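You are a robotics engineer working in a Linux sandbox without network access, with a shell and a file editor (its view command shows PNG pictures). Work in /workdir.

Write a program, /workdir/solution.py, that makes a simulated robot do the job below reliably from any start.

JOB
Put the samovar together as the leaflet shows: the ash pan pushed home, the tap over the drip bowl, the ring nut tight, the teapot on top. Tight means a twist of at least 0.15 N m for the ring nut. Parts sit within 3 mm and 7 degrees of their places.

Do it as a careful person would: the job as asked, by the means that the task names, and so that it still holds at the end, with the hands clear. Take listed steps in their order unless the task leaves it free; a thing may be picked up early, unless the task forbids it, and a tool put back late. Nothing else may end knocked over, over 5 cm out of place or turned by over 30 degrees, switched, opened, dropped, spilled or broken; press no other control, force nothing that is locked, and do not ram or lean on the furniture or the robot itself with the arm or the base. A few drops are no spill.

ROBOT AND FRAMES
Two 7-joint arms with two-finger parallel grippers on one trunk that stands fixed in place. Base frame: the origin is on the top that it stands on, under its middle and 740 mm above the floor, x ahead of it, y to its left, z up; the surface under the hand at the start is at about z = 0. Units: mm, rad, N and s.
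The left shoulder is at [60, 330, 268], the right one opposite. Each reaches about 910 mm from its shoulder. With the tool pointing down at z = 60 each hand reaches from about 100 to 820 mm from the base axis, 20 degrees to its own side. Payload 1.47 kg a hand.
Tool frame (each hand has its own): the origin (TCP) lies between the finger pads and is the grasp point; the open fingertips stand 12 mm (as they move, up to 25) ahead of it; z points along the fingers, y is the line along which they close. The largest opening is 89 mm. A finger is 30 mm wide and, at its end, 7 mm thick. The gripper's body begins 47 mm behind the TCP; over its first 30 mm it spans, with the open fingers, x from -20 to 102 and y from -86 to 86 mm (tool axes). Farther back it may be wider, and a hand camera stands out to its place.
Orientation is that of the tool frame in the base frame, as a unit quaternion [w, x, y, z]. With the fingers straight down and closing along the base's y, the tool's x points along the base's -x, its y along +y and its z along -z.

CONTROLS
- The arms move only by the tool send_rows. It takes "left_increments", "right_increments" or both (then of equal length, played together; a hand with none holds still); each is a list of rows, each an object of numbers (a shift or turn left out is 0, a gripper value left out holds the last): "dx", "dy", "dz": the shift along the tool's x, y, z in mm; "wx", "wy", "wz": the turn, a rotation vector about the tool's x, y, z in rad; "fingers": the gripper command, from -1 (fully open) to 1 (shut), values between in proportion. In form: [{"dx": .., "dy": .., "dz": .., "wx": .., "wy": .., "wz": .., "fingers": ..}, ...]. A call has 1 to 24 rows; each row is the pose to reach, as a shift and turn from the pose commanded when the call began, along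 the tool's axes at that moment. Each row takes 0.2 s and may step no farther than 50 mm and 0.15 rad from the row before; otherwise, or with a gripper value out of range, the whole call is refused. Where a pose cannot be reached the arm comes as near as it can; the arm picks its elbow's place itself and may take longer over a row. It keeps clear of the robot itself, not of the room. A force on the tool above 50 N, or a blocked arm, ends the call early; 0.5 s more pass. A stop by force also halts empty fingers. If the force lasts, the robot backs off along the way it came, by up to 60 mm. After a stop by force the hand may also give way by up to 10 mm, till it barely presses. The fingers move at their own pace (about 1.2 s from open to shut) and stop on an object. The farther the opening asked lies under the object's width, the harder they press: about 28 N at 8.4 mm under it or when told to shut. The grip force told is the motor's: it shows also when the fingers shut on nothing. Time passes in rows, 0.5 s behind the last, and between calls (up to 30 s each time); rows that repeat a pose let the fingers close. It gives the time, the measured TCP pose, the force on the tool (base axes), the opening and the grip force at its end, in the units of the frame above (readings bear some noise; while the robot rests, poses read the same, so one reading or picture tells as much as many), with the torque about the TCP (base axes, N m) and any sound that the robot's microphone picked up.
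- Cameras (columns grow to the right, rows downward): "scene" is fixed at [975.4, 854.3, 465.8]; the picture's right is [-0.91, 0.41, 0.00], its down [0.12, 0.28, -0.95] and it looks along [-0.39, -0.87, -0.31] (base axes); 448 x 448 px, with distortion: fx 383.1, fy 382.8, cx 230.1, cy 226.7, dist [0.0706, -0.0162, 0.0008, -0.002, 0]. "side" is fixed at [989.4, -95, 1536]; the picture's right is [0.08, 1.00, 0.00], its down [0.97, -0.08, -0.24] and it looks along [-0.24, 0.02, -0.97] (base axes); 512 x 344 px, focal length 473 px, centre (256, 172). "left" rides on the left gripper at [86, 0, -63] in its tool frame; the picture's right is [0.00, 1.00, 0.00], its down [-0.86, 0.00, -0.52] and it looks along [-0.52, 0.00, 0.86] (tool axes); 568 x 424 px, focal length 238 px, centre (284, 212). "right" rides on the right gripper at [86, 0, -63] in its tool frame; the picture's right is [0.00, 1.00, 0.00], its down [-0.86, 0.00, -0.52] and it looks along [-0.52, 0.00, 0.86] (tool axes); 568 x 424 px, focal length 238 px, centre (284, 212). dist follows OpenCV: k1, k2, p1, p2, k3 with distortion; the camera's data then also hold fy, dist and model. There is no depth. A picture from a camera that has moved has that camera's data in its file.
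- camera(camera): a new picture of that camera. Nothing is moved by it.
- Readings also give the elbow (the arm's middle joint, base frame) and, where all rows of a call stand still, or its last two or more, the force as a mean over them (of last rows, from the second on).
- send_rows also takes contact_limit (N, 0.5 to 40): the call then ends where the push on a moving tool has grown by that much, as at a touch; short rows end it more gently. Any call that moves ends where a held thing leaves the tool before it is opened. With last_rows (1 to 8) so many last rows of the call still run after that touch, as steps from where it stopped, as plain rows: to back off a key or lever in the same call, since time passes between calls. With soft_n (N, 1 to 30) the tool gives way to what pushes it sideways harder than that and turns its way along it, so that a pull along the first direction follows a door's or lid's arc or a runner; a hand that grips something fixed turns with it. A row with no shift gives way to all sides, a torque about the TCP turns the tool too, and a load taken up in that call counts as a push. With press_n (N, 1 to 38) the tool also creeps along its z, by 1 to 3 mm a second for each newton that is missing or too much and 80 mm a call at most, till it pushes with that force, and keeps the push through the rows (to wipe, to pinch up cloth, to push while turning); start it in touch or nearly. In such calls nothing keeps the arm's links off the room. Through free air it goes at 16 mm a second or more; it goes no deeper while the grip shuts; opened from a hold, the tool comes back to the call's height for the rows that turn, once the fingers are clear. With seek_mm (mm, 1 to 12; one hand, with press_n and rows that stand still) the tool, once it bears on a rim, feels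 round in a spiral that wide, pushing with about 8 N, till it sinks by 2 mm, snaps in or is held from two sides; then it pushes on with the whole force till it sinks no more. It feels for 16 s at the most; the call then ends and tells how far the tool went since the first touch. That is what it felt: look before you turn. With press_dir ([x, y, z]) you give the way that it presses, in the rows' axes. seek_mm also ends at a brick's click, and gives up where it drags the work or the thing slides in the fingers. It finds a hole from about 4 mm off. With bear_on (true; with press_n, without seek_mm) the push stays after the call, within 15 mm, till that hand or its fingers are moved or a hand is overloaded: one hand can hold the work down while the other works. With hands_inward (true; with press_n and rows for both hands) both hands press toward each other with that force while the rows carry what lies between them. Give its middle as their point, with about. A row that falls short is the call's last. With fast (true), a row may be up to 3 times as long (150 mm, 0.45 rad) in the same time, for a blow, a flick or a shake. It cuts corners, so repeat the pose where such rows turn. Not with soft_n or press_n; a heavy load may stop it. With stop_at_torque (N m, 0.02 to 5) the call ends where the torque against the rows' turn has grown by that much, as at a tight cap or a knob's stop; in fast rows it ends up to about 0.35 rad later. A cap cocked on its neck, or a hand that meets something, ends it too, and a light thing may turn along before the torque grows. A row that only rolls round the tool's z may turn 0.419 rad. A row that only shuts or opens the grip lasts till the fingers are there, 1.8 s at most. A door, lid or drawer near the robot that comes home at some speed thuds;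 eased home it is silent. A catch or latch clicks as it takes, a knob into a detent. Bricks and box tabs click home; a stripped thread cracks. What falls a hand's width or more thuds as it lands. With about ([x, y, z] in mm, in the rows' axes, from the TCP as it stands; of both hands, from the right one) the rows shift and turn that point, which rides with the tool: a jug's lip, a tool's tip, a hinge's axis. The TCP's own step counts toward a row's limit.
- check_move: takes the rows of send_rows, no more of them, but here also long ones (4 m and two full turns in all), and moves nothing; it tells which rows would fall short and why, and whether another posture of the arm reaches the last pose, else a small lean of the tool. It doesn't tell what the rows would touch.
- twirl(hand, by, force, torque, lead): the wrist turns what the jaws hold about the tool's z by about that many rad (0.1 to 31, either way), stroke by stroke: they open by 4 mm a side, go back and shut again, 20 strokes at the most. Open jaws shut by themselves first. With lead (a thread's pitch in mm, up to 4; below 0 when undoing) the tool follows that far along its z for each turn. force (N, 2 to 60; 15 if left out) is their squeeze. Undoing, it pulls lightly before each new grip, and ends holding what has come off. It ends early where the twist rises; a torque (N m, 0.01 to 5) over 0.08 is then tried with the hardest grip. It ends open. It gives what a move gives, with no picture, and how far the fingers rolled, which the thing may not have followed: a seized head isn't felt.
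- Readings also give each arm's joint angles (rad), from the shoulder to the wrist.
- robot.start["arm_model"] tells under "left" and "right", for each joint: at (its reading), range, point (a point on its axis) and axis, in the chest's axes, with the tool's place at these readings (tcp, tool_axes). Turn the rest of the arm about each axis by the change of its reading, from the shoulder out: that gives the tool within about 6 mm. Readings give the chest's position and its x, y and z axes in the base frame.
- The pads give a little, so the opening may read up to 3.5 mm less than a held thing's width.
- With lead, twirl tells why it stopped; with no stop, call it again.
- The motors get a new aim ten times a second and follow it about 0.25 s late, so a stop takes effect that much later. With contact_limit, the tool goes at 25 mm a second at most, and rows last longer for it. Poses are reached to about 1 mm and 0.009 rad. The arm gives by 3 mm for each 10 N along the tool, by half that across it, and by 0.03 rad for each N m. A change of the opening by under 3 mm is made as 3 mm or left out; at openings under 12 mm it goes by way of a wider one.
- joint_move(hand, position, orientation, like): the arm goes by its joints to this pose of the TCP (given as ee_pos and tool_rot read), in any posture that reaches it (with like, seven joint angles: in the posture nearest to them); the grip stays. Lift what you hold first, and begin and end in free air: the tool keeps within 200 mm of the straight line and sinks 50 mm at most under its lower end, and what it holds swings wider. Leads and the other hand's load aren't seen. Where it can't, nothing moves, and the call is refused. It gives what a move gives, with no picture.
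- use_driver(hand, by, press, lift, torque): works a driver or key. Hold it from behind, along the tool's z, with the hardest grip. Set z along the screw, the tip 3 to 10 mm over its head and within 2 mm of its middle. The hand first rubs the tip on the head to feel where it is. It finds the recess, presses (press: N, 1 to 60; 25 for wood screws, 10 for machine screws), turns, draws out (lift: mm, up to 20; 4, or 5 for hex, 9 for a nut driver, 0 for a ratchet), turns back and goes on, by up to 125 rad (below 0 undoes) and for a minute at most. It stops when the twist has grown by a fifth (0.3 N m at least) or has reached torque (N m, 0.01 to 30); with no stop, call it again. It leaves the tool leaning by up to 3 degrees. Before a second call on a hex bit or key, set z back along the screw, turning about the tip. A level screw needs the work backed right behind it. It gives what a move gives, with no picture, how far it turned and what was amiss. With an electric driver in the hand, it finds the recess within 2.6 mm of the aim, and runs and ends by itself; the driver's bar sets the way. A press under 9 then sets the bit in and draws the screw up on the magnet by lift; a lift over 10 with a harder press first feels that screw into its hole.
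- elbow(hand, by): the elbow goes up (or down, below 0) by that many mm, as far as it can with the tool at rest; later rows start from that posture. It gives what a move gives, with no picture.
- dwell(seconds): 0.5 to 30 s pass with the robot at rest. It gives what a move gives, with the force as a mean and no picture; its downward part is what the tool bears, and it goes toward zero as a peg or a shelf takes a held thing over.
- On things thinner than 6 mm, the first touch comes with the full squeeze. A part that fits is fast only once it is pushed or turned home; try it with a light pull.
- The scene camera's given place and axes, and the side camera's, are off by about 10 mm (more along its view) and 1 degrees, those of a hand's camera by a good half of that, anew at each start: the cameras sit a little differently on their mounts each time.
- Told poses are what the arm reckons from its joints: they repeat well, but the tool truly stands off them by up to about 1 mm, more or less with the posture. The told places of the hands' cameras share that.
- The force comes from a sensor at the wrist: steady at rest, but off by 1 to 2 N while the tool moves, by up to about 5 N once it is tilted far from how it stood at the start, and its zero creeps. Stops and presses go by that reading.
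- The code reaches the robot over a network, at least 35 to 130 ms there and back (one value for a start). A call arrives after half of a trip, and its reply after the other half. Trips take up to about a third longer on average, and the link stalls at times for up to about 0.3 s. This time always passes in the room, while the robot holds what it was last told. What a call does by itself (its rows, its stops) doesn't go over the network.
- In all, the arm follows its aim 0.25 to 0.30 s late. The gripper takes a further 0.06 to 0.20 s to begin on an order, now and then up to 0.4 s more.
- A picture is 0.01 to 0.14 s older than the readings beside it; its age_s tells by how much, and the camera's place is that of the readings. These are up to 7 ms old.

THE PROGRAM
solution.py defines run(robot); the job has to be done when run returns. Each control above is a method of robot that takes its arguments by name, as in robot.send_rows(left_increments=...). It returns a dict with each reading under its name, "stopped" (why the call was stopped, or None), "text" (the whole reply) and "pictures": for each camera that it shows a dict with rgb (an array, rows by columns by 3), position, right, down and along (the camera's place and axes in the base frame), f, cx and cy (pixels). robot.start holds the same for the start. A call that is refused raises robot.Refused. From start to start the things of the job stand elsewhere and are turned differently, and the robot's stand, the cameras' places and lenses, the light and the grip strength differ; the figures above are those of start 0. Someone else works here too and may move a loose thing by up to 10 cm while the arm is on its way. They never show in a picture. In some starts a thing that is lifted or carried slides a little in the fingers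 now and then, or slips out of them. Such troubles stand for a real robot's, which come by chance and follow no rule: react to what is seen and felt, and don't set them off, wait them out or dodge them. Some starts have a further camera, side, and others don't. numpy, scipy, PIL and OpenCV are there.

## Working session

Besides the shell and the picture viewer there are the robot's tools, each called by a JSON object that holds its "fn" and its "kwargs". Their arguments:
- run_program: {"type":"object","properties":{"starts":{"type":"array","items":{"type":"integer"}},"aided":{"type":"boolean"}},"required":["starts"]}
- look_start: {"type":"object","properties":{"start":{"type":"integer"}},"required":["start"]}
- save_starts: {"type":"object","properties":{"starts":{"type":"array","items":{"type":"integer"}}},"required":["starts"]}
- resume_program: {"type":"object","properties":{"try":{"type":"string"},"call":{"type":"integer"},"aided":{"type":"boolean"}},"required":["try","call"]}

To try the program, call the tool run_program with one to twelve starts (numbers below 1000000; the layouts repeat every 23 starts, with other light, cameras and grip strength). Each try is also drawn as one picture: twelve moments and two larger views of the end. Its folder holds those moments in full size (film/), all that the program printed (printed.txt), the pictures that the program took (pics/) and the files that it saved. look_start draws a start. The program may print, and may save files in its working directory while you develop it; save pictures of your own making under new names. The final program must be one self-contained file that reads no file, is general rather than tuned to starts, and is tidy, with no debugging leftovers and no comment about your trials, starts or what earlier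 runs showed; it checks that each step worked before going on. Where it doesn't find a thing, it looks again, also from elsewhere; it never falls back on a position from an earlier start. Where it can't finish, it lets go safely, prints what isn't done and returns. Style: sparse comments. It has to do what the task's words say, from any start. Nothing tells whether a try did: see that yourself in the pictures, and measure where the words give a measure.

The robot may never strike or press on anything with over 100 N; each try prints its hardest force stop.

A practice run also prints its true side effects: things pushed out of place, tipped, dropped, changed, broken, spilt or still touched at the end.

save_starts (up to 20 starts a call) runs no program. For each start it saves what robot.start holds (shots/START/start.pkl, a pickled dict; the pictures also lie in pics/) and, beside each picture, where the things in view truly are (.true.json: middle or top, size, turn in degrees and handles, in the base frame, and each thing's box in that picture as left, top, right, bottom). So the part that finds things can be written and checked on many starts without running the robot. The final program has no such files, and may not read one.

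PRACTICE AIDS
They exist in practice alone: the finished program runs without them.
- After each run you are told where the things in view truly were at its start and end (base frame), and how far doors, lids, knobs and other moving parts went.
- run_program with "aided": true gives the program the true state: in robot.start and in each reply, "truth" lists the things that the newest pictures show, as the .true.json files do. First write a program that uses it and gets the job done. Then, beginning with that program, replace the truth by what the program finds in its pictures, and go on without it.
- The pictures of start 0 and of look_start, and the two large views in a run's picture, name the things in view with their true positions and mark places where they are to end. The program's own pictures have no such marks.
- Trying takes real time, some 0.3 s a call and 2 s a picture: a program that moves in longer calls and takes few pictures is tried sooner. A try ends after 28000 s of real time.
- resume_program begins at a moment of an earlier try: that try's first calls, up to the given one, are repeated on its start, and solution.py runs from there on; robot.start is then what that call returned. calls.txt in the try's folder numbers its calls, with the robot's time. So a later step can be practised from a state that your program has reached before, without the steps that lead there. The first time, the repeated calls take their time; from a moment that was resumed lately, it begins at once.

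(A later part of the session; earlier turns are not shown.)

```bash
cd /workdir; cat src/f_*.py src/g_*.py
```

```text
# ---------------------------------------------------------------- planning

ROOMY = 20.
BACK = 70
HOVER = 22


def carried(T, balls):
    return np.einsum('nab,kb->nka', T[:, :3, :3], balls[:, :3]) + T[:, None, :3, 3]


def backed(T, distance):
    return shifted(T, -distance * T[..., :3, 2])


def raised(T, height):
    return shifted(T, height * UP)


def standoff(entry, gap):
    """The offset that stands off the start of a way in by that gap."""
    return entry + gap * (UP + unit(entry * [1, 1, 0]))


def strain(q):
    """How near postures come to stretched, singular or limited ones."""
    return (6 * (1 - q[..., 3]).clip(0) + .25 * abs(q[..., 4]) + 5 * (.4 - abs(q[..., 5])).clip(0)
            + .05 * abs(q[..., 6]) + 4 * (abs(q[..., 6]) - 2.45).clip(0))


def clearance(p, r, thing):
    """How far each set of balls keeps from the thing."""
    local, far = apply(inv(thing.pose), p), ROOMY + thing.margin
    near, gap = within(local, thing.shape.bounds, r + far), np.full(p.shape[:2], far)
    if near.any():
        radii = np.broadcast_to(r, near.shape)[near]
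        gap[near] = thing.shape.distance(local[near], radii + far) - radii
    return gap.min(1)


def shortest_path(cost):
    """The nodes from 0 to 1; none if there is no way."""
    length, previous = dijkstra(cost, indices=1, return_predecessors=True)
    path = [0] if np.isfinite(length[0]) else []
    while path and path[-1] != 1:
        path.append(previous[path[-1]])
    return path


class Planner:
    """Chooses grips, viewpoints and paths that keep clear of everything whose pose is known."""

    def __init__(self, hands, things):
        self.hands, self.things, self.ignored = hands, things, []

    def known(self, *but):
        return [t for t in self.things if t.pose is not None and t not in (*but, *self.ignored)]

    def room(self, hand, q, width, things, target=None, load=None):
        """For each posture its spare room to the other arm, the table, postures found blocked and each thing."""
        T, grip, links = hand.arm.pose(q), gripper_balls(width), hand.arm.balls(q)
        p, r = np.concatenate([links, carried(T, grip)], 1), np.r_[hand.arm.radii, grip[:, 3]]
        other = self.hands[hand is self.hands[0]]
        p2 = np.r_[other.arm.balls(other.q)[0], apply(other.pose, [(20, 0, -70), (0, 0, -20)])]
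        gaps = [(norm(p[:, r > 15, None] - p2, axis=3) - r[r > 15, None] - np.r_[other.arm.radii, 95, 65])
                .min((1, 2)) - 20, (p[..., 2] - r - np.where(r > 15, 24, 0)).min(1)]
        gaps += [norm(links - stuck, axis=2).max(1) - 25 for stuck in hand.blocked]
        if load:
            p, r = np.concatenate([p, carried(T @ hand.held, load.balls)], 1), np.r_[r, load.balls[:, 3]]
        gaps += [clearance(p, r, t) - (-1 if t is target else 1 if t.placed else t.margin) for t in things]
        return np.array(gaps).T.clip(None, ROOMY)

    def rate(self, hand, legs, target=None):
        """Costs of alternative ways through legs of (poses, width, things); also the postures at the first leg."""
        first, ok = hand.arm.solve(legs[0][0])
        live = np.flatnonzero(ok)
        q, worst = first[live], np.zeros(len(live))
        for T, width, things in legs:
            if len(live):
                step, ok = hand.arm.solve(T[live], q)
                gaps = self.room(hand, step, width, things, target)
                ok &= (abs(step - q).max(1) < 1.2) & (gaps.min(1) > 0)
                worst = np.maximum(worst, strain(step) + (6 / (gaps.clip(0) + 3) - 6 / (ROOMY + 3)).sum(1))
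                live, q, worst = live[ok], step[ok], worst[ok]
        cost = np.full(len(first), np.inf)
        cost[live] = worst
        return cost, first

    def rate_takes(self, hand, part, T):
        legs = [(backed(T, d), part.opening, self.known()) for d in (0, 15, 32, 50, BACK)]
        return self.rate(hand, legs + [(raised(T, z), part.width, self.known(part)) for z in (25, 60)], part)[0]

    def rate_puts(self, hand, part, T, entry):
        things = self.known(part)
        legs = [(backed(T, d), part.width + 10, things) for d in (0, 20, 45, BACK)]
        legs += [(shifted(T, t * entry), part.width, things) for t in np.arange(1, 0, -25 / (norm(entry) + 1))[::-1]]
        return self.rate(hand, legs + [(shifted(T, standoff(entry, HOVER)), part.width, things)])[0]

    def takes(self, hand, part):
        """Tool poses (turn, grip) that take the part where it lies, and their costs."""
        turned = np.concatenate([part.twins(part.pose @ upright((0, 0, 0), a)) for a in part.play])
        T = turned[:, None] @ part.grips
        cost = self.rate_takes(hand, part, T.reshape(-1, 4, 4)).reshape(T.shape[:2])
        for R in part.tried:
            cost += .7 * ((T[..., :3, :3] * R).sum((2, 3)) > 2.8)
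        return T, cost + part.awkwardness() + 8 * abs(part.play).repeat(part.turns)[:, None]

    def puts(self, hand, part, place, entry, grips):
        """The part's poses at `place` (twin), and the costs (twin, grip) of putting it there."""
        twins = part.twins(place)
        T = twins[:, None] @ grips
        cost = self.rate_puts(hand, part, T.reshape(-1, 4, 4), entry).reshape(T.shape[:2])
        swept = np.concatenate([carried(shifted(twins, d), part.balls) for d in (0, entry, standoff(entry, HOVER))], 1)
        for thing in self.known(part) if entry.any() else ():
            if thing.on and not thing.placed:
                cost[clearance(swept, 2, thing) < 1] = np.inf
        return twins, cost

    def can_take(self, part):
        return any(np.isfinite(self.takes(hand, part)[1]).any() for hand in self.hands)

    def can_put(self, part):
        return any(np.isfinite(self.puts(hand, part, *part.lead_in(), part.grips)[1]).any() for hand in self.hands)

    def transfer(self, part, place, entry, takes=None):
        """The best (hand, tool pose, grip) that takes the part so that it can be put at `place`, or None."""
        best, least = None, np.inf
        for hand, (T, cost) in zip(self.hands, takes or [self.takes(hand, part) for hand in self.hands]):
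            usable = np.isfinite(cost).any(0)
            if usable.any():
                cost = cost[:, usable] + self.puts(hand, part, place, entry, part.grips[usable])[1].min(0)
                if cost.min() < least:
                    i, j = np.unravel_index(cost.argmin(), cost.shape)
                    best, least = (hand, T[:, usable][i, j], part.grips[usable][j]), cost.min()
        return best

    def without(self, things, test):
        self.ignored = things
        passed, self.ignored = test(), []
        return passed

    def blockers(self, test, suspects):
        """The fewest and smallest suspects that have to go for the test to pass; none if that isn't enough."""
        if not self.without(suspects, test):
            return []
        for part in sorted(suspects, key=lambda part: -part.shape.radius):
            rest = [p for p in suspects if p is not part]
            if self.without(rest, test):
                suspects = rest
        return suspects

    def free_spots(self, part, board, shunned):
        """Level poses on the board where the part would stand free, the likeliest first."""
        cell, corner = 4, board.shape.bounds[0, :2] - 120
        size = (-2 * corner / cell).astype(int)

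        def cells(p):
            return tuple(np.moveaxis(((p[..., :2] - corner) / cell).astype(int).clip(0, size - 1), -1, 0))

        back, free = inv(board.pose), np.ones(size, np.uint8)
        for thing in self.known(part, board):
            cv2.fillConvexPoly(free, cv2.convexHull(np.int32(cells(apply(back @ thing.pose, thing.shape.skin))).T
                                                    [:, ::-1].copy()), 0)
        space = cell * cv2.distanceTransform(free, cv2.DIST_L2, 5)
        (x, y, top), yaws = board.shape.bounds[1] - 3, np.arange(0, 360, 30 if part.turns < ROUND else 360)
        T = np.array([upright((a, b, top), rad(yaw)) for a in np.arange(-x, x, 20) for b in np.arange(-y, y, 20)
                      for yaw in yaws])
        foot = carried(T, part.balls[part.balls[:, 2] < 5])
        T = T[(abs(foot[..., :2]) < [x - 8, y - 8]).all((1, 2))]
        gap = space[cells(carried(T, part.balls))].min(1)
        T, gap = board.pose @ T[gap > 12], gap[gap > 12]
        p = T[:, :2, 3]
        cost = (150 / gap.clip(0, 50) + (200 - norm(p - shunned[:2], axis=1)).clip(0) / 25
                + (norm(p, axis=1) - 620).clip(0) / 40 + norm(p - part.pose[:2, 3], axis=1) / 200)
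        while len(T):
            spot = T[cost.argmin()]
            yield spot
            unlike = (norm(T[:, :2, 3] - spot[:2, 3], axis=1) > 50) | (T[:, :2, 0] @ spot[:2, 0] < .8)
            T, cost = T[unlike], cost[unlike]

    def viewpoint(self, hand, target, distance, part=None, besides=()):
        """The cheapest (cost, posture) for a picture of the target from a direction unlike `besides`."""
        R = np.array([hand_axes(rad(h), rad(p)) for h in range(0, 360, 30) for p in (-12, 3, 18, 45, 60, 72)])
        sight = R @ unit(MOUNT[:3, :3] @ [0, -.15, 1])
        eye = target - distance * sight
        T = np.array([frame(e - r @ MOUNT[:3, 3], r) for e, r in zip(eye, R)])
        q, ok = hand.arm.solve(T)
        cost = strain(q) + .4 * abs(q - hand.q).max(1) + 6 * (sight[:, 2] + .85).clip(0)
        for other in besides:
            cost += 30 * (sight @ unit(target - other) - .78).clip(0)
        for thing in self.known(part):
            back = inv(thing.pose)
            for k in np.flatnonzero(ok):
                spots = target + 20 * ring_points(1, 0, np.arange(5) * 1.26) - 25 * sight[k]
                cost[k] += 5 * thing.shape.hides(apply(back, spots), apply(back, eye[k])).mean()
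        ok[ok] = self.room(hand, q[ok], hand.width, self.known()).min(1) > 16
        cost[~ok] = np.inf
        return cost.min(), q[cost.argmin()]

    def route(self, hand, goal):
        """Postures that lead to the goal by straight moves of the joints, or None."""
        things, (start, end) = self.known(hand.load), hand.arm.pose([hand.q, goal])
        stops, seeds = [], []
        for T, q in (start, hand.q), (end, goal):
            inward = unit((hand.arm.shoulder - T[:3, 3]) * [1, 1, 0])
            for lift, pull in product((70, 150, 250, 360), (0, 90, 200)):
                stops.append(shifted(T, lift * UP + pull * inward))
                seeds.append(q)
        long_way = -2 * np.pi * np.sign(yaw_of(end @ inv(start)))
        for t, height, swing in product((.17, .33, .5, .67, .83), (300, 440), (0, long_way)):
            T = between(start, end, t)
            inward = unit((hand.arm.shoulder - T[:3, 3]) * [1, 1, 0])
            stops.append(frame([*(T[:3, 3] + 70 * inward)[:2], height], about_z(t * swing) @ T[:3, :3]))
            seeds.append(hand.q + t * (goal - hand.q))
        q, ok = hand.arm.solve(stops, np.array(seeds))
        nodes = np.r_[[hand.q, goal, hand.rest], q[ok & (np.array(stops)[:, 2, 3] < 700)]]
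        spare = self.room(hand, nodes, hand.width, things, load=hand.load).min(1)
        for gap, lean in (15, .4), (7, 1):
            cost = 1 + abs(nodes[:, None] - nodes).max(2) + .1 * norm(nodes[:, None] - nodes, axis=2)
            blocked = np.r_[False, False, spare[2:] < gap]
            cost[blocked], cost[:, blocked] = np.inf, np.inf
            while path := shortest_path(cost):
                for a, b in zip(path, path[1:]):
                    if not self.passable(hand, nodes[a], nodes[b], spare[[a, b]], things, gap, lean):
                        cost[a, b] = cost[b, a] = np.inf
                        break
                else:
                    return nodes[path[1:]]
        return None

    def passable(self, hand, a, b, spare, things, gap, lean):
        t = np.linspace(0, 1, int(25 * abs(b - a).sum() ** .7) + 6)[:, None]
        q = a + t * (b - a)
        T = hand.arm.pose(q)
        p = T[:, :3, 3]
        stray = norm(p - p[0] - t * (p[-1] - p[0]), axis=1).max()
        if stray > 170 or p[:, 2].min() < min(p[[0, -1], 2]) - 35 or p[:, 0].min() < min(230, *p[[0, -1], 0]) - 1:
            return False
        if hand.load:
            tilt = np.arccos((T @ hand.held)[:, 2, 2].clip(-1, 1))
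            if tilt.max() > max(tilt[[0, -1]]) + lean:
                return False
        need = np.min([gap + 0 * t[:, 0], spare[0] - 1 + .25 * norm(p - p[0], axis=1),
                       spare[1] - 1 + .25 * norm(p - p[-1], axis=1)], 0)
        return bool((self.room(hand, q, hand.width, things, load=hand.load).min(1) >= need).all())


# ---------------------------------------------------------------- hands

# edges of one open finger in the tool frame: from, to, samples, dark side
FINGER_EDGES = [((-13.3, -44.35, 3.9), (-13.3, -44.35, -23.2), 14, 1),
                ((3.1, -44.35, 9.85), (-12.8, -44.35, 9.85), 8, 1),
                ((16.23, -48.8, 9.68), (16.23, -47.2, 9.68), 3, 1),
                ((17.22, -50.89, 8.75), (17.22, -51.1, -4.9), 5, -1),
                ((9.63, -57.62, -9.65), (9.52, -57.81, -26.05), 9, -1),
                ((9.61, -63.87, -35.18), (10.31, -73.06, -45.17), 10, -1)]


def camera_mount(pictures):
    """The hand camera's true pose on the gripper, from pictures of the open fingers."""
    edges = [(np.add(a, t * np.subtract(b, a)) * [1, m, 1], np.subtract(b, a) * [1, m, 1] / 100, dark * m)
             for a, b, count, dark in FINGER_EDGES for m in (1, -1) for t in spread(count, 1)]
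    p, tangent, dark = map(np.array, zip(*edges))
    focal, middle = pictures[0]['f'], np.array([pictures[0]['cx'], pictures[0]['cy']]) - .5
    greys = [blur(picture['rgb'].astype(np.float32).mean(2), .6) for picture in pictures]
    shade = blur(np.median(greys, 0), 1.5)

    def mount(x):
        return MOUNT @ frame(x[:3], turn(x[3:6] / 100))

    def project(x, points):
        c = apply(inv(mount(x)), points)
        return c[:, :2] / c[:, 2:] * focal + middle

    def outward(x):
        u = project(x, p)
        return u, across(u, project(x, p + tangent)) * dark[:, None]

    def stands_out(x):
        u, n = outward(x)
        inner, outer = sample(shade, u - 3 * n), sample(shade, u + 3 * n)
        return np.mean((outer - inner) / (outer + inner + 10) * (outer > 0))

    x = max(np.random.default_rng(0).normal(size=(2000, 7)) * [4.5, 4.5, 5.5, .3, .3, .3, 0], key=stands_out)
    for reach in (10, 6, 4, 2.5, 2):
        u, n = outward(x)
        offset, i, seen = np.arange(-reach - 1, reach + 1.1, .5), np.arange(len(u)), []
        for grey in greys:
            profile = sample(grey, u[:, None] + offset[:, None] * n[:, None])
            rise = profile[:, 2:] - profile[:, :-2]
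            k = (rise * np.exp(-(profile[:, :-2] - 90).clip(0) / 30))[:, 1:-1].argmax(1) + 1
            k = (k + (rise[i, k + 1] > rise[i, k])).clip(1, rise.shape[1] - 2)
            a, b, c = rise[i, k - 1], rise[i, k], rise[i, k + 1]
            peak = offset[k + 1] + .25 * ((c - a) / np.maximum(2 * b - a - c, 1e-3)).clip(-2, 2)
            sure = (b > 8) & (b >= a) & (b >= c) & (u[:, 1] < len(grey) - 4)
            seen.append((p[sure], (u + n * peak[:, None])[sure], n[sure]))
        points, pixels, normals = map(np.concatenate, zip(*seen))
        x = least_squares(lambda x: np.r_[((project(x, points) - pixels) * normals).sum(1) + x[6],
                                          x * [.05, .05, .05, .5, .5, .5, 3]],
                          x, loss='soft_l1' if reach > 3 else 'cauchy', f_scale=reach / 8).x
    return mount(x)


def tool_pose(picture):
    u, _, v = np.linalg.svd(np.transpose([picture['right'], picture['down'], picture['along']]))
    return frame(picture['position'], u @ v) @ inv(MOUNT)


class Hand:
    """One arm with its gripper and camera. `load` is the part it holds, `held` that part's pose in the tool."""

    def __init__(self, robot, name):
        self.robot, self.name = robot, name
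        chest = frame(robot.start['chest position'], np.transpose(robot.start['chest axes']))
        self.arm = Arm(robot.start['arm_model'][name], chest)
        self.mount, self.load, self.held, self.hold, self.bumped = MOUNT, None, None, 0, False
        spot = self.arm.shoulder + [250, np.copysign(130, self.arm.shoulder[1]), 250]
        self.rest, self.blocked = self.arm.solve(frame(spot, hand_axes(0, 0)))[0][0], []
        self.read(robot.start)
        self.aim = self.pose[:3, :3]

    def read(self, reply):
        w, x, y, z = reply[self.name + '_tool_rot']
        self.pose = frame(reply[self.name + '_ee_pos'], Rotation.from_quat([x, y, z, w]).as_matrix())
        self.q, self.force = np.array(reply[self.name + '_joint angles']), np.array(reply[self.name + '_force'])
        self.width = min(max(reply[self.name + '_width'], 0), WIDEST)
        return reply

    def rows(self, rows, **options):
        return self.read(self.robot.send_rows(**{self.name + '_increments': rows}, **options))

    def move(self, T, pace=20, **options):
        """Go straight to the pose; tells whether it got there unstopped."""
        shift = self.aim.T @ (T[:3, 3] - self.pose[:3, 3])
        twist = self.aim.T @ turn_of(T[:3, :3] @ self.pose[:3, :3].T)
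        count = int(min(max(norm(shift) / pace, norm(twist) / .08), 22)) + 1
        keys = 'dx', 'dy', 'dz', 'wx', 'wy', 'wz'
        rows = [dict(zip(keys, (np.r_[shift, twist] * (k + 1) / count).tolist())) for k in range(count)]
        stopped = self.rows(rows + rows[-1:], **options)['stopped']
        self.aim = self.aim @ turn(twist)
        if stopped or norm(turn_of(self.aim.T @ self.pose[:3, :3])) > .03:
            self.aim = self.pose[:3, :3]
        return not stopped

    def bring(self, T, pace, **options):
        """Move the load straight to the pose; tells whether it got there unstopped."""
        arrived = self.move(T @ inv(self.held), pace, **options)
        self.bumped |= not arrived
        self.check_grip()
        return arrived

    def load_pose(self):
        return self.pose @ self.held

    def slides(self, T):
        """Poses that the load may have taken from T by swinging or sliding between the pads."""
        p, tip = apply(inv(self.pose) @ T, self.load.shape.skin), fingertip(self.width)
        off = norm(p - np.c_[p[:, 0].clip(-14, 14), np.sign(p[:, 1]) * self.width / 2, p[:, 2].clip(tip - 30, tip)],
                   axis=1)
        pinch = apply(self.pose, p[off < off.min() + 2].mean(0) * [1, 0, 1])
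        droop = np.cross(UP, apply(T, self.load.shape.centre) - pinch)
        swings = [0 * UP] + [angle * unit(droop) for angle in (.15, .3, .48) if norm(droop) > 20]
        moves = list(product(swings, (0, 6, 13)))[1:]
        if self.load.shape.radius > 100:
            moves += [(angle * self.pose[:3, 1] + sag * unit(droop), 3)
                      for angle, sag in product((-.45, -.3, -.15, .15, .3, .45), (0, .1))]
        elif self.bumped:
            moves += [(angle * self.pose[:3, 1], 0) for angle in (-.65, -.42, -.2, .2, .42, .65)]
            moves += [(angle * T[:3, 2], 0) for angle in (-.2, .2) if self.load.turns < ROUND]
        return [frame(pinch - sunk * UP, turn(swing)) @ frame(-pinch) @ T for swing, sunk in moves]

    def from_rest(self):
        return norm((self.pose - self.arm.pose(self.rest)[0])[:3, 3])

    def jump(self, q):
        """Go to the posture by a straight move of the joints; tells whether it got there unstopped."""
        T = self.arm.pose(q)[0]
        x, y, z, w = Rotation.from_matrix(T[:3, :3]).as_quat().tolist()
        try:
            reply = self.read(self.robot.joint_move(hand=self.name, position=T[:3, 3].tolist(),
                                                    orientation=[w, x, y, z], like=q.tolist()))
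        except self.robot.Refused:
            steps = np.linspace(self.q, q, int(4 * abs(q - self.q).max()) + 3)[1:]
            return all(self.move(step, 35) for step in self.arm.pose(steps))
        self.aim = self.pose[:3, :3] if reply['stopped'] else T[:3, :3]
        return not reply['stopped']

    def grip(self, width):
        self.rows([{'fingers': float(np.clip(1 - 2 * width / WIDEST, -1, 1))}] * 2)

    def twirl(self, torque):
        """Screw on what is between the fingers; tells whether it came to a stop."""
        reply = self.read(self.robot.twirl(hand=self.name, by=12, force=20, torque=torque, lead=3))
        self.aim = self.pose[:3, :3]
        return 'twist' in (reply['stopped'] or '')

    def resists(self, width, torque):
        """Whether what is between the fingers withstands that twist."""
        self.grip(width - 10)
        reply = self.rows([{'wz': .02 * k} for k in range(1, 13)], stop_at_torque=torque)
        self.grip(width + 8)
        self.aim = self.pose[:3, :3]
        return 'torque' in (reply['stopped'] or '')

    def check_grip(self):
        if self.load and self.width < self.hold - 3:
            raise self.let_go().missed('slipped out')

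    def let_go(self):
        part, self.load = self.load, None
        part.pose = self.load_pose()
        self.grip(part.width + 10)
        self.back_off()
        return part

    def back_off(self):
        self.move(backed(self.pose, 25), 8)
        self.move(backed(self.pose, BACK - 25))

    def picture(self):
        picture = self.robot.camera(camera=self.name)['pictures'][self.name]
        self.pose = tool_pose(picture)
        return picture

    def view(self, picture):
        pose = tool_pose(picture)
        return View(picture, pose @ self.mount, [apply(pose, c) for c in gripper_corners(self.width)])

    def look(self):
        return self.view(self.picture())
```

```bash
cd /workdir; cat src/h_*.py
```

```text
# ---------------------------------------------------------------- the table

FREE = 10, 10, 10, .3, .3, .3
LEVEL = 5, 5, .7, .003, .003, .1
SLIDING = 20, 20, .5, .002, .002, .1
WIDE, FINE = (5, 3, 2, 1.3, .8), (1.3, .8)
GOOD, SURE, FOUND = .3, .42, .45
TABLE = 100, 870, -770, 770
# camera place (y toward the hand's own side), heading and pitch
OVERVIEW = [((330, 300, 570), 0, 14), ((440, 130, 470), 180, 25), ((440, 420, 500), -150, 35),
            ((600, 490, 420), -70, 25), ((700, 320, 400), 0, 14), ((700, 90, 400), 0, 14), ((540, 260, 420), 0, 27)]


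def around(p, x, y):
    return p[0] - x, p[0] + x, p[1] - y, p[1] + y


def best_fit(fits):
    return max(fits, key=lambda found: found[1], default=(None, 0))


class Station:
    """The robot and what it knows of the table: moving about and finding things."""

    def __init__(self, robot):
        self.robot = robot
        self.hands = [Hand(robot, name) for name in HANDS]
        self.base, self.parts = make_parts()
        self.nut = next(part for part in self.parts if part.name == 'ring nut')
        self.board, self.leaflet, self.stand = make_fixtures()
        self.unseen = Part('unseen', Shape(200, air=[box(170, 850, -700, 700, 0, 275)]), margin=0)
        self.unseen.pose, self.doubts = np.eye(4), []
        self.plan = Planner(self.hands, [self.unseen, self.board, self.leaflet, self.stand, self.base] + self.parts)

    def assembly(self):
        return [self.base] + [part for part in self.parts if part.placed]

    def loose(self):
        return [part for part in self.parts if not part.placed]

    # moving

    def go(self, hand, q):
        path = self.plan.route(hand, q)
        if path is None:
            raise Setback('no clear way for the arm')
        for stop in path:
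            start = hand.q
            arrived = hand.jump(stop)
            hand.check_grip()
            if not arrived:
                hand.blocked.append(hand.arm.balls(hand.q)[0])
                hand.jump(start)
                raise Setback('the arm was stopped on its way')

    def go_to(self, hand, T):
        q, ok = hand.arm.solve(T)
        if not ok[0]:
            raise Setback('out of reach')
        self.go(hand, q[0])

    def park(self, hand):
        if hand.from_rest() > 20:
            self.go(hand, hand.rest)

    def use(self, hand):
        self.park(self.hands[hand is self.hands[0]])
        return hand

    def hand_at_work(self):
        return max(self.hands, key=Hand.from_rest)

    def hand_near(self, p):
        return self.use(min(self.hands, key=lambda hand: norm(hand.arm.shoulder - p)))

    @contextmanager
    def as_if_parked(self):
        actual = [(hand.q, hand.pose) for hand in self.hands]
        for hand in self.hands:
            hand.q, hand.pose = hand.rest, hand.arm.pose(hand.rest)[0]
        try:
            yield
        finally:
            for hand, state in zip(self.hands, actual):
                hand.q, hand.pose = state

    # seeing

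    def overview(self, hand):
        """Pictures of the hand's half of the table from high up."""
        side, pictures = np.sign(hand.arm.shoulder[1]), [hand.picture()]
        for (x, y, z), heading, pitch in OVERVIEW:
            R = hand_axes(side * rad(heading), rad(pitch))
            q, ok = hand.arm.solve([frame([x, side * y, z + lift] - R @ MOUNT[:3, 3], R) for lift in (0, 70, 140)])
            ok &= self.plan.room(self.use(hand), q, hand.width, self.plan.known()).min(1) > 5
            if ok.any():
                self.go(hand, q[ok.argmax()])
                pictures.append(hand.picture())
        return pictures

    def views_at(self, hand, target, distance, count, part=None):
        views, eyes = [], []
        while len(views) < count and len(eyes) < count + 2:
            for more in (0, 60, 130):
                cost, q = self.plan.viewpoint(hand, target, distance + more, part, eyes)
                if cost < 8:
                    break
            if not np.isfinite(cost):
                break
            eyes.append(apply(hand.arm.pose(q)[0], MOUNT[:3, 3]))
            with suppress(Setback):
                self.go(hand, q)
                views.append(hand.look())
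        return views

    def views_of(self, part, hand):
        return self.views_at(hand, apply(part.pose, part.sight), 130 + 1.3 * part.shape.radius, 2, part)

    def refit(self, part, views, give=FREE, start=None, **options):
        start = part.pose if start is None else start
        M, match = fit([(part.shape, start)], views, bodies(self.plan.known(part, self.board)), give, **options)
        T = M @ start
        return T @ upright((0, 0, 0), (yaw_of(start) - yaw_of(T)) * (part.turns == ROUND)), match

    def settle(self, part, views, start):
        """The best fit of a loose part near that pose, stood level where it nearly is."""
        T, match = best_fit(self.refit(part, views, start=T) for T in [start] + variants(part, start, self.board))
        floor = 12 * (T[2, 3] > 6)
        if tilt_of(T) < .07 and abs(T[2, 3] - floor) < 5.5:
            T, match = self.refit(part, views, LEVEL, upright([*T[:2, 3], floor], yaw_of(T)), blurs=FINE)
            T = upright([*T[:2, 3], floor], yaw_of(T))
        elif tilt_of(T) > FALLEN:
            low = apply(T, part.shape.skin)[:, 2].min()
            T = raised(T, np.clip(12 * (low > 6) - low, -3, 3))
        return T, match

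    # finding

    def find_fixtures(self, views, tops):
        board, leaflet = self.board, self.leaflet
        ways = [upright((0, 0, 0), rad(yaw)) for yaw in np.arange(-9, 10, 1.5)]
        T, match = best_fit(self.refit(board, views, SLIDING, T, blurs=WIDE[:-1])
                            for _, T in islice(scan(board.shape, ways, tops, (400, 750, -350, 350)), 4))
        if match < .2:
            raise Setback('the board was not found')
        board.pose = upright(T[:3, 3] * [1, 1, 0], yaw_of(T))
        self.stand.pose = board.pose @ frame(self.stand.at)
        for sheet in islice(sloping_sheets(matched_points(views)), 3):
            T, match = best_fit(self.refit(leaflet, views, (8, 8, 5, .03, .03, .03), T, blurs=WIDE[:-1])
                                for T in leaflet_poses(leaflet.shape, *sheet))
            if match > .35 or len(sheet[0]) > 80:
                leaflet.pose = T
                break

    def rated(self, part, views, tops, area, fallen=False):
        """(rating, pose) at the likeliest places that no other thing takes up."""
        found, others = [], self.plan.known(part, self.board, self.stand)
        for _, T in islice(scan(part.shape, stances(part, fallen), tops, area), 25):
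            near = nearest_views(views, apply(T, part.shape.centre), 4)
            if near and not any(overlaps(part, T, other) for other in others):
                T, match = self.settle(part, near, self.refit(part, near, start=T, blurs=(3, 2))[0])
                if -4 < apply(T, part.shape.skin)[:, 2].min() < 20:
                    found.append((match + .3 * colour_match(part.shape, T, near), T))
                if len(found) > 4:
                    break
        return found

    def find(self, parts, views, tops, area):
        """Give the parts the poses that fit best, the big ones first and no two in one place."""
        for part in parts:
            part.pose = None
        big = sorted((part for part in parts if part.shape.radius > 60), key=lambda part: -part.shape.radius)
        ratings = {}
        for group in [[part] for part in big] + [[part for part in parts if part not in big]]:
            for part, (rating, T) in zip(group, shared_out(group, [self.rated(p, views, tops, area) for p in group])):
                part.pose, ratings[part] = T if rating > FOUND else None, rating
        for part in parts:
            if ratings[part] < .6 and part is not self.base:
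                for rating, T in self.rated(part, views, tops, area, fallen=True):
                    if rating > max(ratings[part], FOUND) + .05:
                        part.pose, ratings[part] = T, rating
            part.lost = part.pose is None

    def survey(self):
        """Look over the whole table and find all that is loose; the first time also how the cameras sit."""
        views, first = [], self.board.pose is None
        for hand in self.hands:
            hand.grip(WIDEST)
            self.park(hand)
        for hand in self.hands:
            pictures = self.overview(hand)
            if first:
                hand.mount = camera_mount(pictures)
            views += [hand.view(picture) for picture in pictures]
        self.interpret(views, first)

    def interpret(self, views, first):
        tops, self.unseen.pose = [TopView(view) for view in views], None
        try:
            if first:
                self.find_fixtures(views, tops)
            missing = [self.base] * (first or self.base.lost) + self.loose()
            self.find(missing, views, tops, around(self.board.pose[:3, 3], 260, 560) if first else TABLE)
        finally:
            self.unseen.pose = np.eye(4) if self.base.pose is None else None

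    def search(self, part):
        """Look for a lost part near where it was."""
        if part.pose is not None:
            p = part.centre() * [1, 1, 0] + 30 * UP
            views = self.views_at(self.hand_near(p), p, 260 + part.shape.radius, 3, part)
            self.find([part], views, [TopView(view) for view in views], around(p, 150, 150))

    def inspect(self, part, hand):
        views = self.views_of(part, hand)
        T, match = self.settle(part, views, part.pose)
        if match < SURE:
            raise part.missed('is not where it was')
        part.pose = T
        return views
```

```bash
cd /workdir; cat src/i_*.py; cat devtail.py ja.py
```

```text
# ---------------------------------------------------------------- the job

HELD = 1.2, 1.2, .4, .05, .05, .05
SLID = 2.5, 2.5, 2.5, .08, .08, .08
STANDING = 3, 3, .3, .002, .002, .01
SEATED = 3, 3, .4, .004, .004, .1
LEVEL_NUDGES = [(x, 0) for x in (0, 1.7, -1.7, 3.2, -3.2, .8, -.8)]
NUDGES = [(0, 0), (1.8, 0), (-1.2, 1.5), (-1, -1.7), (0, 0), (1.2, 2.5), (-3, 0), (1.5, -2.5)]
TRIES = 8
TIGHT = .2


def apart(A, B):
    return norm(A[:3, 3] - B[:3, 3]), norm(turn_of(A[:3, :3] @ B[:3, :3].T))


def levelled(M, p):
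    """The level motion that takes the point p across the table as M does."""
    spin = upright((0, 0, 0), yaw_of(M))
    return shifted(spin, (apply(M, p) - apply(spin, p)) * [1, 1, 0])


class Job(Station):
    """Taking, putting and checking the parts."""

    # taking

    def choose(self, part, place, entry):
        with self.as_if_parked():
            choice = self.plan.transfer(part, place, entry)
        if choice is None:
            raise Setback(f'no grip for the {part.name}')
        return choice

    def fetch(self, part, place, entry):
        """Lift the part with a grip that suits the place; returns the hand."""
        views = self.inspect(part, self.use(self.choose(part, place, entry)[0]))
        hand, T, grip = self.choose(part, place, entry)
        self.go_to(self.use(hand), backed(T, BACK))
        hand.grip(part.opening)
        view = hand.look()
        pose, match = self.settle(part, views + [view], part.pose)
        fresh = self.refit(part, [view], (1, 1, 1, .02, .02, .02), pose, blurs=FINE)[1]
        planned, T = T, pose @ inv(part.pose) @ T
        if min(match, fresh) < GOOD or np.any(np.greater(apart(T, planned), (4, .15))):
            raise Setback(f'the {part.name} has moved')
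        part.pose = pose
        self.grasp(part, hand, T, grip)
        for height, pace in (15, 5), (45, 12):
            hand.move(raised(hand.pose, height), pace)
            hand.check_grip()
        self.check_load(hand, hand.look())
        return hand

    def grasp(self, part, hand, T, grip):
        part.tried.append(T[:3, :3])
        if not (hand.move(backed(T, 35), contact_limit=8) and hand.move(T, 5, contact_limit=6)):
            hand.move(backed(T, BACK))
            raise Setback(f'the fingers met something at the {part.name}')
        hand.grip(part.width - part.squeeze)
        if abs(hand.width - part.width + 1.5) > 3.5:
            hand.grip(part.opening)
            hand.move(backed(T, BACK))
            raise Setback(f'the grip missed the {part.name}')
        hand.load, hand.hold, hand.held, hand.bumped = part, hand.width, inv(hand.pose) @ T @ inv(grip), False
        hand.held[1, 3] -= (hand.held @ grip)[1, 3]

    def check_load(self, hand, view):
        """Update how the load sits in the fingers."""
        hand.check_grip()
        part = hand.load
        expected = len(view.outline(part.shape, hand.load_pose())[0]) + 1

        def fitted(start, give=SLID):
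            T, match = self.refit(part, [view], give, start, blurs=WIDE)
            return T, match * min(1.15 * len(view.outline(part.shape, T)[0]) / expected, 1)

        T, match = fitted(hand.load_pose(), HELD)
        for _ in range(2):
            slid = best_fit(map(fitted, hand.slides(T)))
            if slid[1] <= 1.135 * match:
                break
            T, match = slid
        if match < .25:
            raise Setback(f'the {part.name} has shifted in the fingers')
        hand.held, part.pose, view.load = inv(hand.pose) @ T, T, [(part.shape, T)]

    # putting

    def carry(self, hand, place, entry):
        """Bring the load over the start of its way in; returns the pose it is to get."""
        twins, cost = self.plan.puts(hand, hand.load, place, entry, inv(hand.held)[None])
        q, _ = hand.arm.solve(shifted(twins, standoff(entry, HOVER)) @ inv(hand.held))
        cost = cost[:, 0] + .3 * abs(q - hand.q).max(1)
        if not np.isfinite(cost.min()):
            raise Setback(f'the {hand.load.name} cannot be put with this grip')
        self.go(hand, q[cost.argmin()])
        return twins[cost.argmin()]

    def sight(self, part, views, focus):
        """The correction to the pose of the samovar, without the part, that these views give near `focus`."""
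        group = [other for other in self.assembly() if other is not part]
        others = [other for other in self.plan.known(self.board, *group) if other is not part or part.placed]
        M, match = fit(bodies(group), views, bodies(others), STANDING, focus=focus)
        if match < .12 and len(self.assembly()) < 5:
            raise self.base.missed('is not where it was')
        return M if match > GOOD else np.eye(4)

    def sight_in(self, hand, goal, entry, views):
        """The goal as the hand's camera sees it, with one more picture."""
        views.append(hand.look())
        self.check_load(hand, views[-1])
        focus = goal[:3, 3] + entry
        return levelled(self.sight(hand.load, views[-2:], focus), focus) @ goal

    def advance(self, hand, goal, way):
        """Move the load by feel toward the goal, slowly at first; returns how far short it stays."""
        part, level = hand.load, way[2] == 0
        beyond = 0 if part.drop else 3
        for reach, pace, limit in zip((12, np.inf), (1.4, 10), part.push):
            left = hand.load_pose()[:3, 3] - goal[:3, 3]
            step = min(left @ way + beyond, reach) * way + level * (reach > 12) * (left[2] - 1) * UP
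            if not hand.bring(shifted(hand.load_pose(), -step), pace, contact_limit=limit, soft_n=1.5):
                break
            if left @ way + beyond <= reach:
                break
        return (hand.load_pose()[:3, 3] - goal[:3, 3]) @ way

    def feed(self, hand, goal, seen, entry, start, views):
        """Put the load in from `start` on its way to the goal; where it sticks, try again beside that."""
        part, way = hand.load, unit(entry)
        for nudge in NUDGES if way[2] else LEVEL_NUDGES:
            hand.bring(shifted(seen, standoff(start, 3) + goal[:3, :2] @ nudge), 4, contact_limit=5)
            short = self.advance(hand, seen, way)
            if short < part.short:
                hand.let_go()
                return
            start = min(short + 3, norm(entry)) * way
            hand.bring(shifted(hand.load_pose(), (norm(start) + 5 - short) * way), 4, contact_limit=8)
            seen = self.sight_in(hand, goal, entry, views)
        if hand.bring(shifted(hand.load_pose(), entry - start), 10, contact_limit=10):
            hand.bring(shifted(seen, standoff(entry, HOVER)), 8, contact_limit=8)
            raise Setback(f'the {part.name} will not go in')
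        hand.let_go()

    @contextmanager
    def placing(self, hand):
        """What leaves the fingers on its way in counts as placed until a look says otherwise."""
        part, part.placed = hand.load, False
        try:
            yield
        except Setback:
            if hand.load:
                raise
        part.count_placed()

    def insert(self, hand):
        place, entry = hand.load.lead_in()
        seen = goal = self.carry(hand, place, entry)
        views = []
        with self.placing(hand):
            for gap in (HOVER, 8):
                hand.bring(shifted(seen, standoff(entry, gap)), 8, contact_limit=8)
                seen = self.sight_in(hand, goal, entry, views)
            self.feed(hand, goal, seen, entry, entry, views)

    def set_down(self, hand, spot):
        goal = self.carry(hand, raised(spot, 8), 0 * UP)
        with suppress(Setback):
            self.check_load(hand, hand.look())
        if hand.load and hand.bring(goal, 8, contact_limit=6):
            hand.bring(raised(goal, -13), 3, contact_limit=5)
        if hand.load:
            hand.let_go()

    def put_away(self, hand):
        """Get rid of the load: on a free spot if there is one, else on what lies below."""
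        part, grip = hand.load, inv(hand.held)[None]
        spots = (T for T in islice(self.plan.free_spots(part, self.board, self.base.pose[:3, 3]), 80)
                 if np.isfinite(self.plan.puts(hand, part, raised(T, 8), 0 * UP, grip)[1]).any())
        for spot in islice(spots, 3):
            with suppress(Setback):
                self.set_down(hand, spot)
            if not hand.load:
                return
        lowest = apply(hand.load_pose(), part.shape.skin)[:, 2].min()
        hand.move(raised(hand.pose, -lowest), 10, contact_limit=5)
        hand.let_go().lost = True

    # checking

    def shift_samovar(self, M):
        for part in self.assembly():
            part.pose = M @ part.pose

    def measure(self, part):
        """Look at a placed part; tells whether it sits as it should."""
        views, focus = self.views_of(part, self.hand_at_work()), part.centre()
        M = self.sight(part, views, focus)
        self.shift_samovar(M)
        home, entry = part.nearest_home(), part.home()[:3, :3] @ part.entry
        part.pose, match = self.refit(part, views, SEATED, home)
        starts = [home]
        if match < SURE:
            starts += [shifted(home, s * unit(entry)) for s in np.arange(12, norm(entry) + 9, 12)]
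            starts += [shifted(home, entry) @ frame(R=turn(ring_points(.4, 0, a))) for a in np.arange(5) * 1.26]
        T, loose_match = best_fit(self.refit(part, views, FREE, start) for start in starts)
        if loose_match > match + .08:
            part.pose, match = T, loose_match
        self.shift_samovar(levelled(M, focus) @ inv(M))
        if match < GOOD:
            raise part.missed('is not in its place')
        distance, angle = apart(part.pose, part.nearest_home())
        return distance < part.leeway and angle < rad(4.5)

    def adjust(self, part):
        """Take a part that sits badly and put it right."""
        part.suit_grips()
        hand, T, grip = self.choose(part, part.pose, 0 * UP)
        self.go_to(self.use(hand), backed(T, BACK))
        hand.grip(part.opening)
        goal, entry = raised(part.nearest_home(), part.drop), part.lead_in()[1]
        depth = max((part.pose[:3, 3] - goal[:3, 3]) @ unit(entry), 0)
        self.grasp(part, hand, T, grip)
        with self.placing(hand):
            hand.bring(raised(hand.load_pose(), 2), 2, contact_limit=12)
            self.feed(hand, goal, goal, entry, depth * unit(entry), [])

    def confirm(self, part):
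        for _ in range(2):
            if self.measure(part):
                return
            (self.tighten if part is self.nut else self.adjust)(part)
        if not self.measure(part):
            if apart(part.pose, part.nearest_home())[0] > 5:
                raise Setback(f'the {part.name} will not sit in its place')
            self.doubts.append(f'the {part.name} sits a little off its place')

    def tighten(self, nut):
        T = np.array([nut.home() @ G for G in pinches((0, 0, 11), 12, nut.width, range(0, 360, 30), [0])])
        with self.as_if_parked():
            cost = np.array([self.plan.rate_takes(hand, nut, T) for hand in self.hands])
        if not np.isfinite(cost.min()):
            raise Setback('the ring nut is out of reach')
        hand, T = self.use(self.hands[cost.min(1).argmin()]), T[cost.min(0).argmin()]
        self.go_to(hand, backed(T, BACK))
        hand.grip(nut.width + 12)
        try:
            view = hand.look()
            nut.pose = raised(nut.home(), 6)
            M = self.sight(nut, [view], nut.centre())
            hand.move(M @ T, 8, contact_limit=6)
            hand.grip(nut.width - 4)
            if abs(hand.width - nut.width + 1) > 2.5:
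                raise nut.missed('is not on the chimney')
            if not any(hand.twirl(TIGHT + .05) and hand.resists(nut.width, TIGHT) for _ in range(6)):
                raise Setback('the ring nut will not get tight')
        finally:
            hand.grip(nut.width + 12)
            hand.back_off()
        nut.pose = nut.home()

    # making way

    def set_aside(self, part, wanted):
        """Move the part to a free spot where the test `wanted` passes."""
        with self.as_if_parked():
            takes, pose = [self.plan.takes(hand, part) for hand in self.hands], part.pose
            for spot in islice(self.plan.free_spots(part, self.board, self.base.pose[:3, 3]), 80):
                if self.plan.transfer(part, spot, 0 * UP, takes):
                    part.pose = spot
                    suits, part.pose = wanted(), pose
                    if suits:
                        break
            else:
                raise Setback(f'no spot for the {part.name}')
        hand = self.fetch(part, spot, 0 * UP)
        self.set_down(hand, spot)
        part.tried = []
        self.inspect(part, hand)

    def make_way(self, part):
        """Move one thing that keeps the part from going straight to its place; tells whether there was one."""
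        plan, loose = self.plan, [p for p in self.loose() if p is not part and p.pose is not None]
        with self.as_if_parked():
            if plan.transfer(part, *part.lead_in()):
                return False
            test = next((partial(can, part) for can in (plan.can_put, plan.can_take) if not can(part)), None)
            blockers = test and plan.blockers(test, loose)
        if test is None:
            self.set_aside(part, lambda: plan.transfer(part, *part.lead_in()))
        elif blockers:
            self.set_aside(blockers[0], partial(plan.without, blockers[1:], test))
        elif len(self.assembly()) == 1 and test.func == plan.can_put:
            self.set_aside(self.base, partial(plan.without, loose, lambda: all(map(plan.can_put, self.parts[:2]))))
        else:
            self.inspect(part, self.hand_near(part.centre()))
            raise Setback(f'the {part.name} is out of reach')
        return True

    # the steps

    def locate(self, part, due=False):
        """Find a lost part: near where it was, on the samovar if it is due there, or anywhere."""
        self.search(part)
        if part.lost and due:
            part.pose = part.home()
            part.count_placed()
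            with suppress(Setback):
                self.measure(part)
        if part.lost:
            part.pose = None
            self.survey()
        if part.lost:
            raise Setback(f'the {part.name} was not found')

    def recover(self, wanted):
        """Empty the hands and find what has been lost."""
        for hand in self.hands:
            if hand.load:
                self.put_away(hand)
        if self.base.lost:
            placed = self.assembly()[1:]
            for part in placed:
                part.pose = None
            self.locate(self.base)
            for part in placed:
                part.pose = part.home()
        for part in self.loose():
            if part.lost and (part is wanted or part.pose is not None):
                self.locate(part, part is wanted)

    def mount(self, part):
        self.recover(part)
        for other in self.loose():
            other.suit_grips()
        if not part.placed:
            for _ in range(5):
                if not self.make_way(part):
                    break
            self.insert(self.fetch(part, *part.lead_in()))
        if part is self.nut:
            self.tighten(part)
        self.confirm(part)
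        for hand in self.hands:
            hand.blocked.clear()

    def finish(self):
        for hand in self.hands:
            if hand.load:
                self.put_away(hand)
        for hand in self.hands:
            with suppress(Setback):
                self.park(hand)


def persist(step, *args):
    for _ in range(TRIES - 1):
        with suppress(Setback):
            return step(*args)
    return step(*args)


def run(robot):
    job = Job(robot)
    left = list(job.parts)
    try:
        persist(job.survey)
        while left:
            persist(job.mount, left[0])
            left.pop(0)
    except Setback as setback:
        print(f'Stopped: {setback}. Not done: {", ".join(part.name for part in left)}.')
    job.finish()
    for doubt in job.doubts:
        print(f'In doubt: {doubt}.')


# ---- development only
import pickle,time,functools,traceback
np.set_printoptions(precision=1,suppress=True,linewidth=200)
TN={'samovar base':('samovar base',(42.2,0,128)),'ash pan':('ash pan',(0,16.7,17)),'drip bowl':('drip bowl',(0,0,16)),'sealing ring':('sealing ring',(0,0,4)),'samovar tank':('samovar tank',(23,0,59)),'tap key':('tap key',(0,0,26)),'tank lid':('tank lid',(0,0,15)),'ring nut':('ring nut',(0,0,9)),'crown':('samovar crown',(0,0,20)),'teapot':('small teapot',(0,0,33)),'infuser':('tea infuser',(0,0,23)),'teapot lid':('teapot lid',(0,0,21.5)),'leaflet':('samovar leaflet',(0,0,132.5))}
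LOGF=open('log.txt','w'); TRUTH={}; FRESH={}; ST=dict(t=0,n=0,pic=0,job=None); T0=time.time()
def log(*a): print(f"{ST['t']:.0f}s#{ST['n']}",*a,file=LOGF,flush=True)
def tpose(name,t,board=None):
    c=np.array(t['centre'],float); d=0
    if board is not None and t['tilt']>2:
        l=apply(inv(board),c); d=(0 if l[0]>0 else np.pi) if abs(l[0])-165>abs(l[1])-430 else np.sign(l[1])*np.pi/2
    R=turn(rad(t['tilt'])*np.array([-np.sin(d),np.cos(d),0]))@about_z(rad(t['yaw']-90))
    return frame(c-R@TN[name][1],R)
class Proxy:
    def __init__(s,r):
        s.r=r; s.start=r.start; s.Refused=r.Refused
        for t in r.start.get('truth') or []: TRUTH[t['name']]=t
    def __getattr__(s,k):
        def f(**kw):
            ST['n']+=1
            try: r=getattr(s.r,k)(**kw)
            except s.Refused as e: log('  REFUSED',k,e,kw if k=='joint_move' else ''); raise
            ST['t']=r.get('time_s',ST['t'])
            if k=='camera':
                FRESH.clear()
                for t in r.get('truth') or []: TRUTH[t['name']]=FRESH[t['name']]=t
                r['pictures'][kw['camera']]['truth']=dict(FRESH)
                return r
            h=kw.get('hand') or ('left' if 'left_increments' in kw else 'right'); rows=kw.get(h+'_increments')
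            if h+'_ee_pos' in r:
                d=np.array([rows[-1].get(a,0) for a in('dx','dy','dz')]) if rows else ''
                x=' qerr %.2f'%abs(np.array(r[h+'_joint angles'])-kw['like']).max() if 'like' in kw else ''
                log('  ',h[0],k[:5],d,{a:b for a,b in kw.items() if a not in('hand','position','orientation','like',h+'_increments')} or '','at',np.array(r[h+'_ee_pos']),'F',np.array(r[h+'_force']),'w',r[h+'_width'],r[h+'_grasp_force'],x,r['stopped'] or '',np.round(r[h+'_joint angles'],2).tolist() if 'blocked' in (r['stopped'] or '') else '',*[l for l in r['text'].split('\n') if 'sound' in l.lower() or 'heard' in l.lower()])
            if k in('twirl',) or 'stop_at_torque' in kw: log('    TEXT',r[h+'_wrist_torque'],r['text'][r['text'].find('chest axes'):][60:].replace('\n',' | '))
            return r
        return f
_view=Hand.view
def view(s,picture):
    v=_view(s,picture); pose=tool_pose(picture); v.id=ST['pic']; ST['pic']+=1; j=ST['job']
    pickle.dump(dict(picture={k:picture[k] for k in('f','cx','cy')},png=cv2.imencode('.png',picture['rgb'])[1],pose=pose,mount=s.mount,width=s.width,hand=s.name,truth=picture.get('truth'),call=ST['n'],poses={t.name:t.pose for t in j.plan.things},load=s.load and s.load.name,held=s.held),open(f'view{v.id}.pkl','wb'))
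    return v
Hand.view=view
def versus(part,T):
    t=TRUTH.get(TN.get(part.name,[0])[0])
    if not t: return ''
    e=(np.degrees(yaw_of(T))+90-t['yaw']+180/part.turns)%(360/part.turns)-180/part.turns
    return f"err {apply(T,TN[part.name][1])-t['centre']} tilt {np.degrees(tilt_of(T)):.1f}/{t['tilt']}"+(f" yaw {e:.1f}" if part.turns<ROUND else '')+('' if t['name'] in FRESH else ' (old)')
_refit=Job.refit
def refit(s,part,views,*a,**k):
    T,m=_refit(s,part,views,*a,**k); ST.get('quiet') or log('   fit',part.name,[v.id for v in views],f'm={m:.2f}',T[:3,3],versus(part,T)); return T,m
Job.refit=refit
_fit=fit
def fit(*a,**k):
    r=_fit(*a,**k); ST['m']=r[1]; return r
_sight=Job.sight
def sight(s,part,views,focus):
    M=_sight(s,part,views,focus); log('   sight',f"m={ST['m']:.2f}",apply(M,focus)-focus,'yaw %.1f'%np.degrees(yaw_of(M)),versus(part.on,M@part.on.pose)); return M
Job.sight=sight
_measure=Job.measure
def measure(s,part):
    r=_measure(s,part); t=TRUTH.get(TN[part.name][0]); o=TRUTH.get(TN[part.on.name][0]); h=part.nearest_home()
    log('   MEASURED',part.name,r,h[:3,:3].T@(part.pose[:3,3]-h[:3,3]),'ang %.1f'%np.degrees(apart(part.pose,h)[1]),*(['true',h[:3,:3].T@(tpose(part.name,t)[:3,3]-apply(tpose(part.on.name,dict(o,tilt=0)),part.at)),t['tilt'],versus(part,part.pose)] if t and o else [])); return r
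Job.measure=measure
_interpret=Job.interpret
def interpret(s,*a):
    ST['quiet']=1
    try: _interpret(s,*a)
    finally: ST['quiet']=0
    for p in [s.board,s.leaflet,s.base]+s.loose(): log('   found',p.name,*(['NONE'] if p.pose is None else [p.pose[:3,3],'yaw %.0f tilt %.0f'%(np.degrees(yaw_of(p.pose)),np.degrees(tilt_of(p.pose))),versus(p,p.pose)]))
Job.interpret=interpret
def quietly(name,after):
    f=getattr(Job,name)
    def g(s,*a,**k):
        q=ST.get('quiet'); ST['quiet']=1
        try: r=f(s,*a,**k)
        finally: ST['quiet']=q
        if not q: after(r,*a)
        return r
    setattr(Job,name,g)
quietly('settle',lambda r,p,vs,st:log('   settle',p.name,[v.id for v in vs],f'm={r[1]:.2f}',r[0][:3,3],versus(p,r[0])))
quietly('find',lambda r,ps,*a:[log('   find',p.name,*(['NONE'] if p.pose is None else [p.pose[:3,3],'tilt %.0f'%np.degrees(tilt_of(p.pose)),versus(p,p.pose)])) for p in ps])
quietly('check_load',lambda r,h,v:log('   held',h.load.name,v.id,h.load.pose[:3,3],versus(h.load,h.load.pose),'m=%.2f'%ST['job'].refit(h.load,[v],HELD,blurs=FINE)[1] if 0 else ''))
def traced(cls,name):
    f=getattr(cls,name)
    def g(s,*a,**k):
        log(name,*[x.name for x in a if hasattr(x,'name')],f'(real {time.time()-T0:.0f} cpu {time.process_time():.0f})')
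        try: return f(s,*a,**k)
        except Setback as e:
            if not hasattr(e,'told'): e.told=1; log('SETBACK',name,e); ST.setdefault('sb',[]).append(f"{ST['n']}:{e}")
            raise
    setattr(cls,name,g)
for n in 'mount fetch grasp insert feed set_down put_away set_aside tighten inspect survey search locate adjust measure'.split():
    if hasattr(Job,n): traced(Job,n)
_init=Job.__init__
def init(s,robot): _init(s,robot); ST['job']=s
Job.__init__=init
def report(job):
    b=TRUTH.get('samovar base')
    for p in job.parts if b else []:
        t=TRUTH.get(TN[p.name][0])
        if t: log('REL',p.name,apply(inv(tpose('samovar base',b)),tpose(p.name,t)[:3,3]),'yaw',t['yaw']-b['yaw'],'tilt',t['tilt'])
_run=run
def run(robot):
    robot=Proxy(robot)
    try: _run(robot)
    except Exception: log(traceback.format_exc()); print(traceback.format_exc()[-400:])
    report(ST['job']); log('END',ST.get('sb'))
from vw import *
class R:
    Refused=KeyError
    def __init__(s): s.start=pickle.load(open('shots/0/start.pkl','rb'))
def job_at(run,i):
    v=lv(run,i); j=Job(R())
    for t in j.plan.things: t.pose=v.d['poses'].get(t.name)
    for h in j.hands:
        h.pose=v.d['pose'] if h.name==v.d['hand'] else h.arm.pose(h.rest)[0]; h.q=h.arm.solve(h.pose)[0][0]
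        if h.name==v.d['hand']:
            hand=h; h.width=v.d['width']; h.held=v.d['held']; h.load=next((t for t in j.plan.things if t.name==v.d['load']),None)
    return j,hand,v
def at_call(run,call):
    i=max(i for i in range(400) if os.path.exists(f'runs/{run}/view{i}.pkl') and pickle.load(open(f'runs/{run}/view{i}.pkl','rb'))['call']<=call)
    j,hand,v=job_at(run,i); j.unseen.pose=None
    for p in j.parts: p.placed=p.pose is not None and p.on.pose is not None and norm(p.pose[:3,3]-p.home()[:3,3])<5; p.margin=1 if p.placed else 4
    return j,hand,v
```

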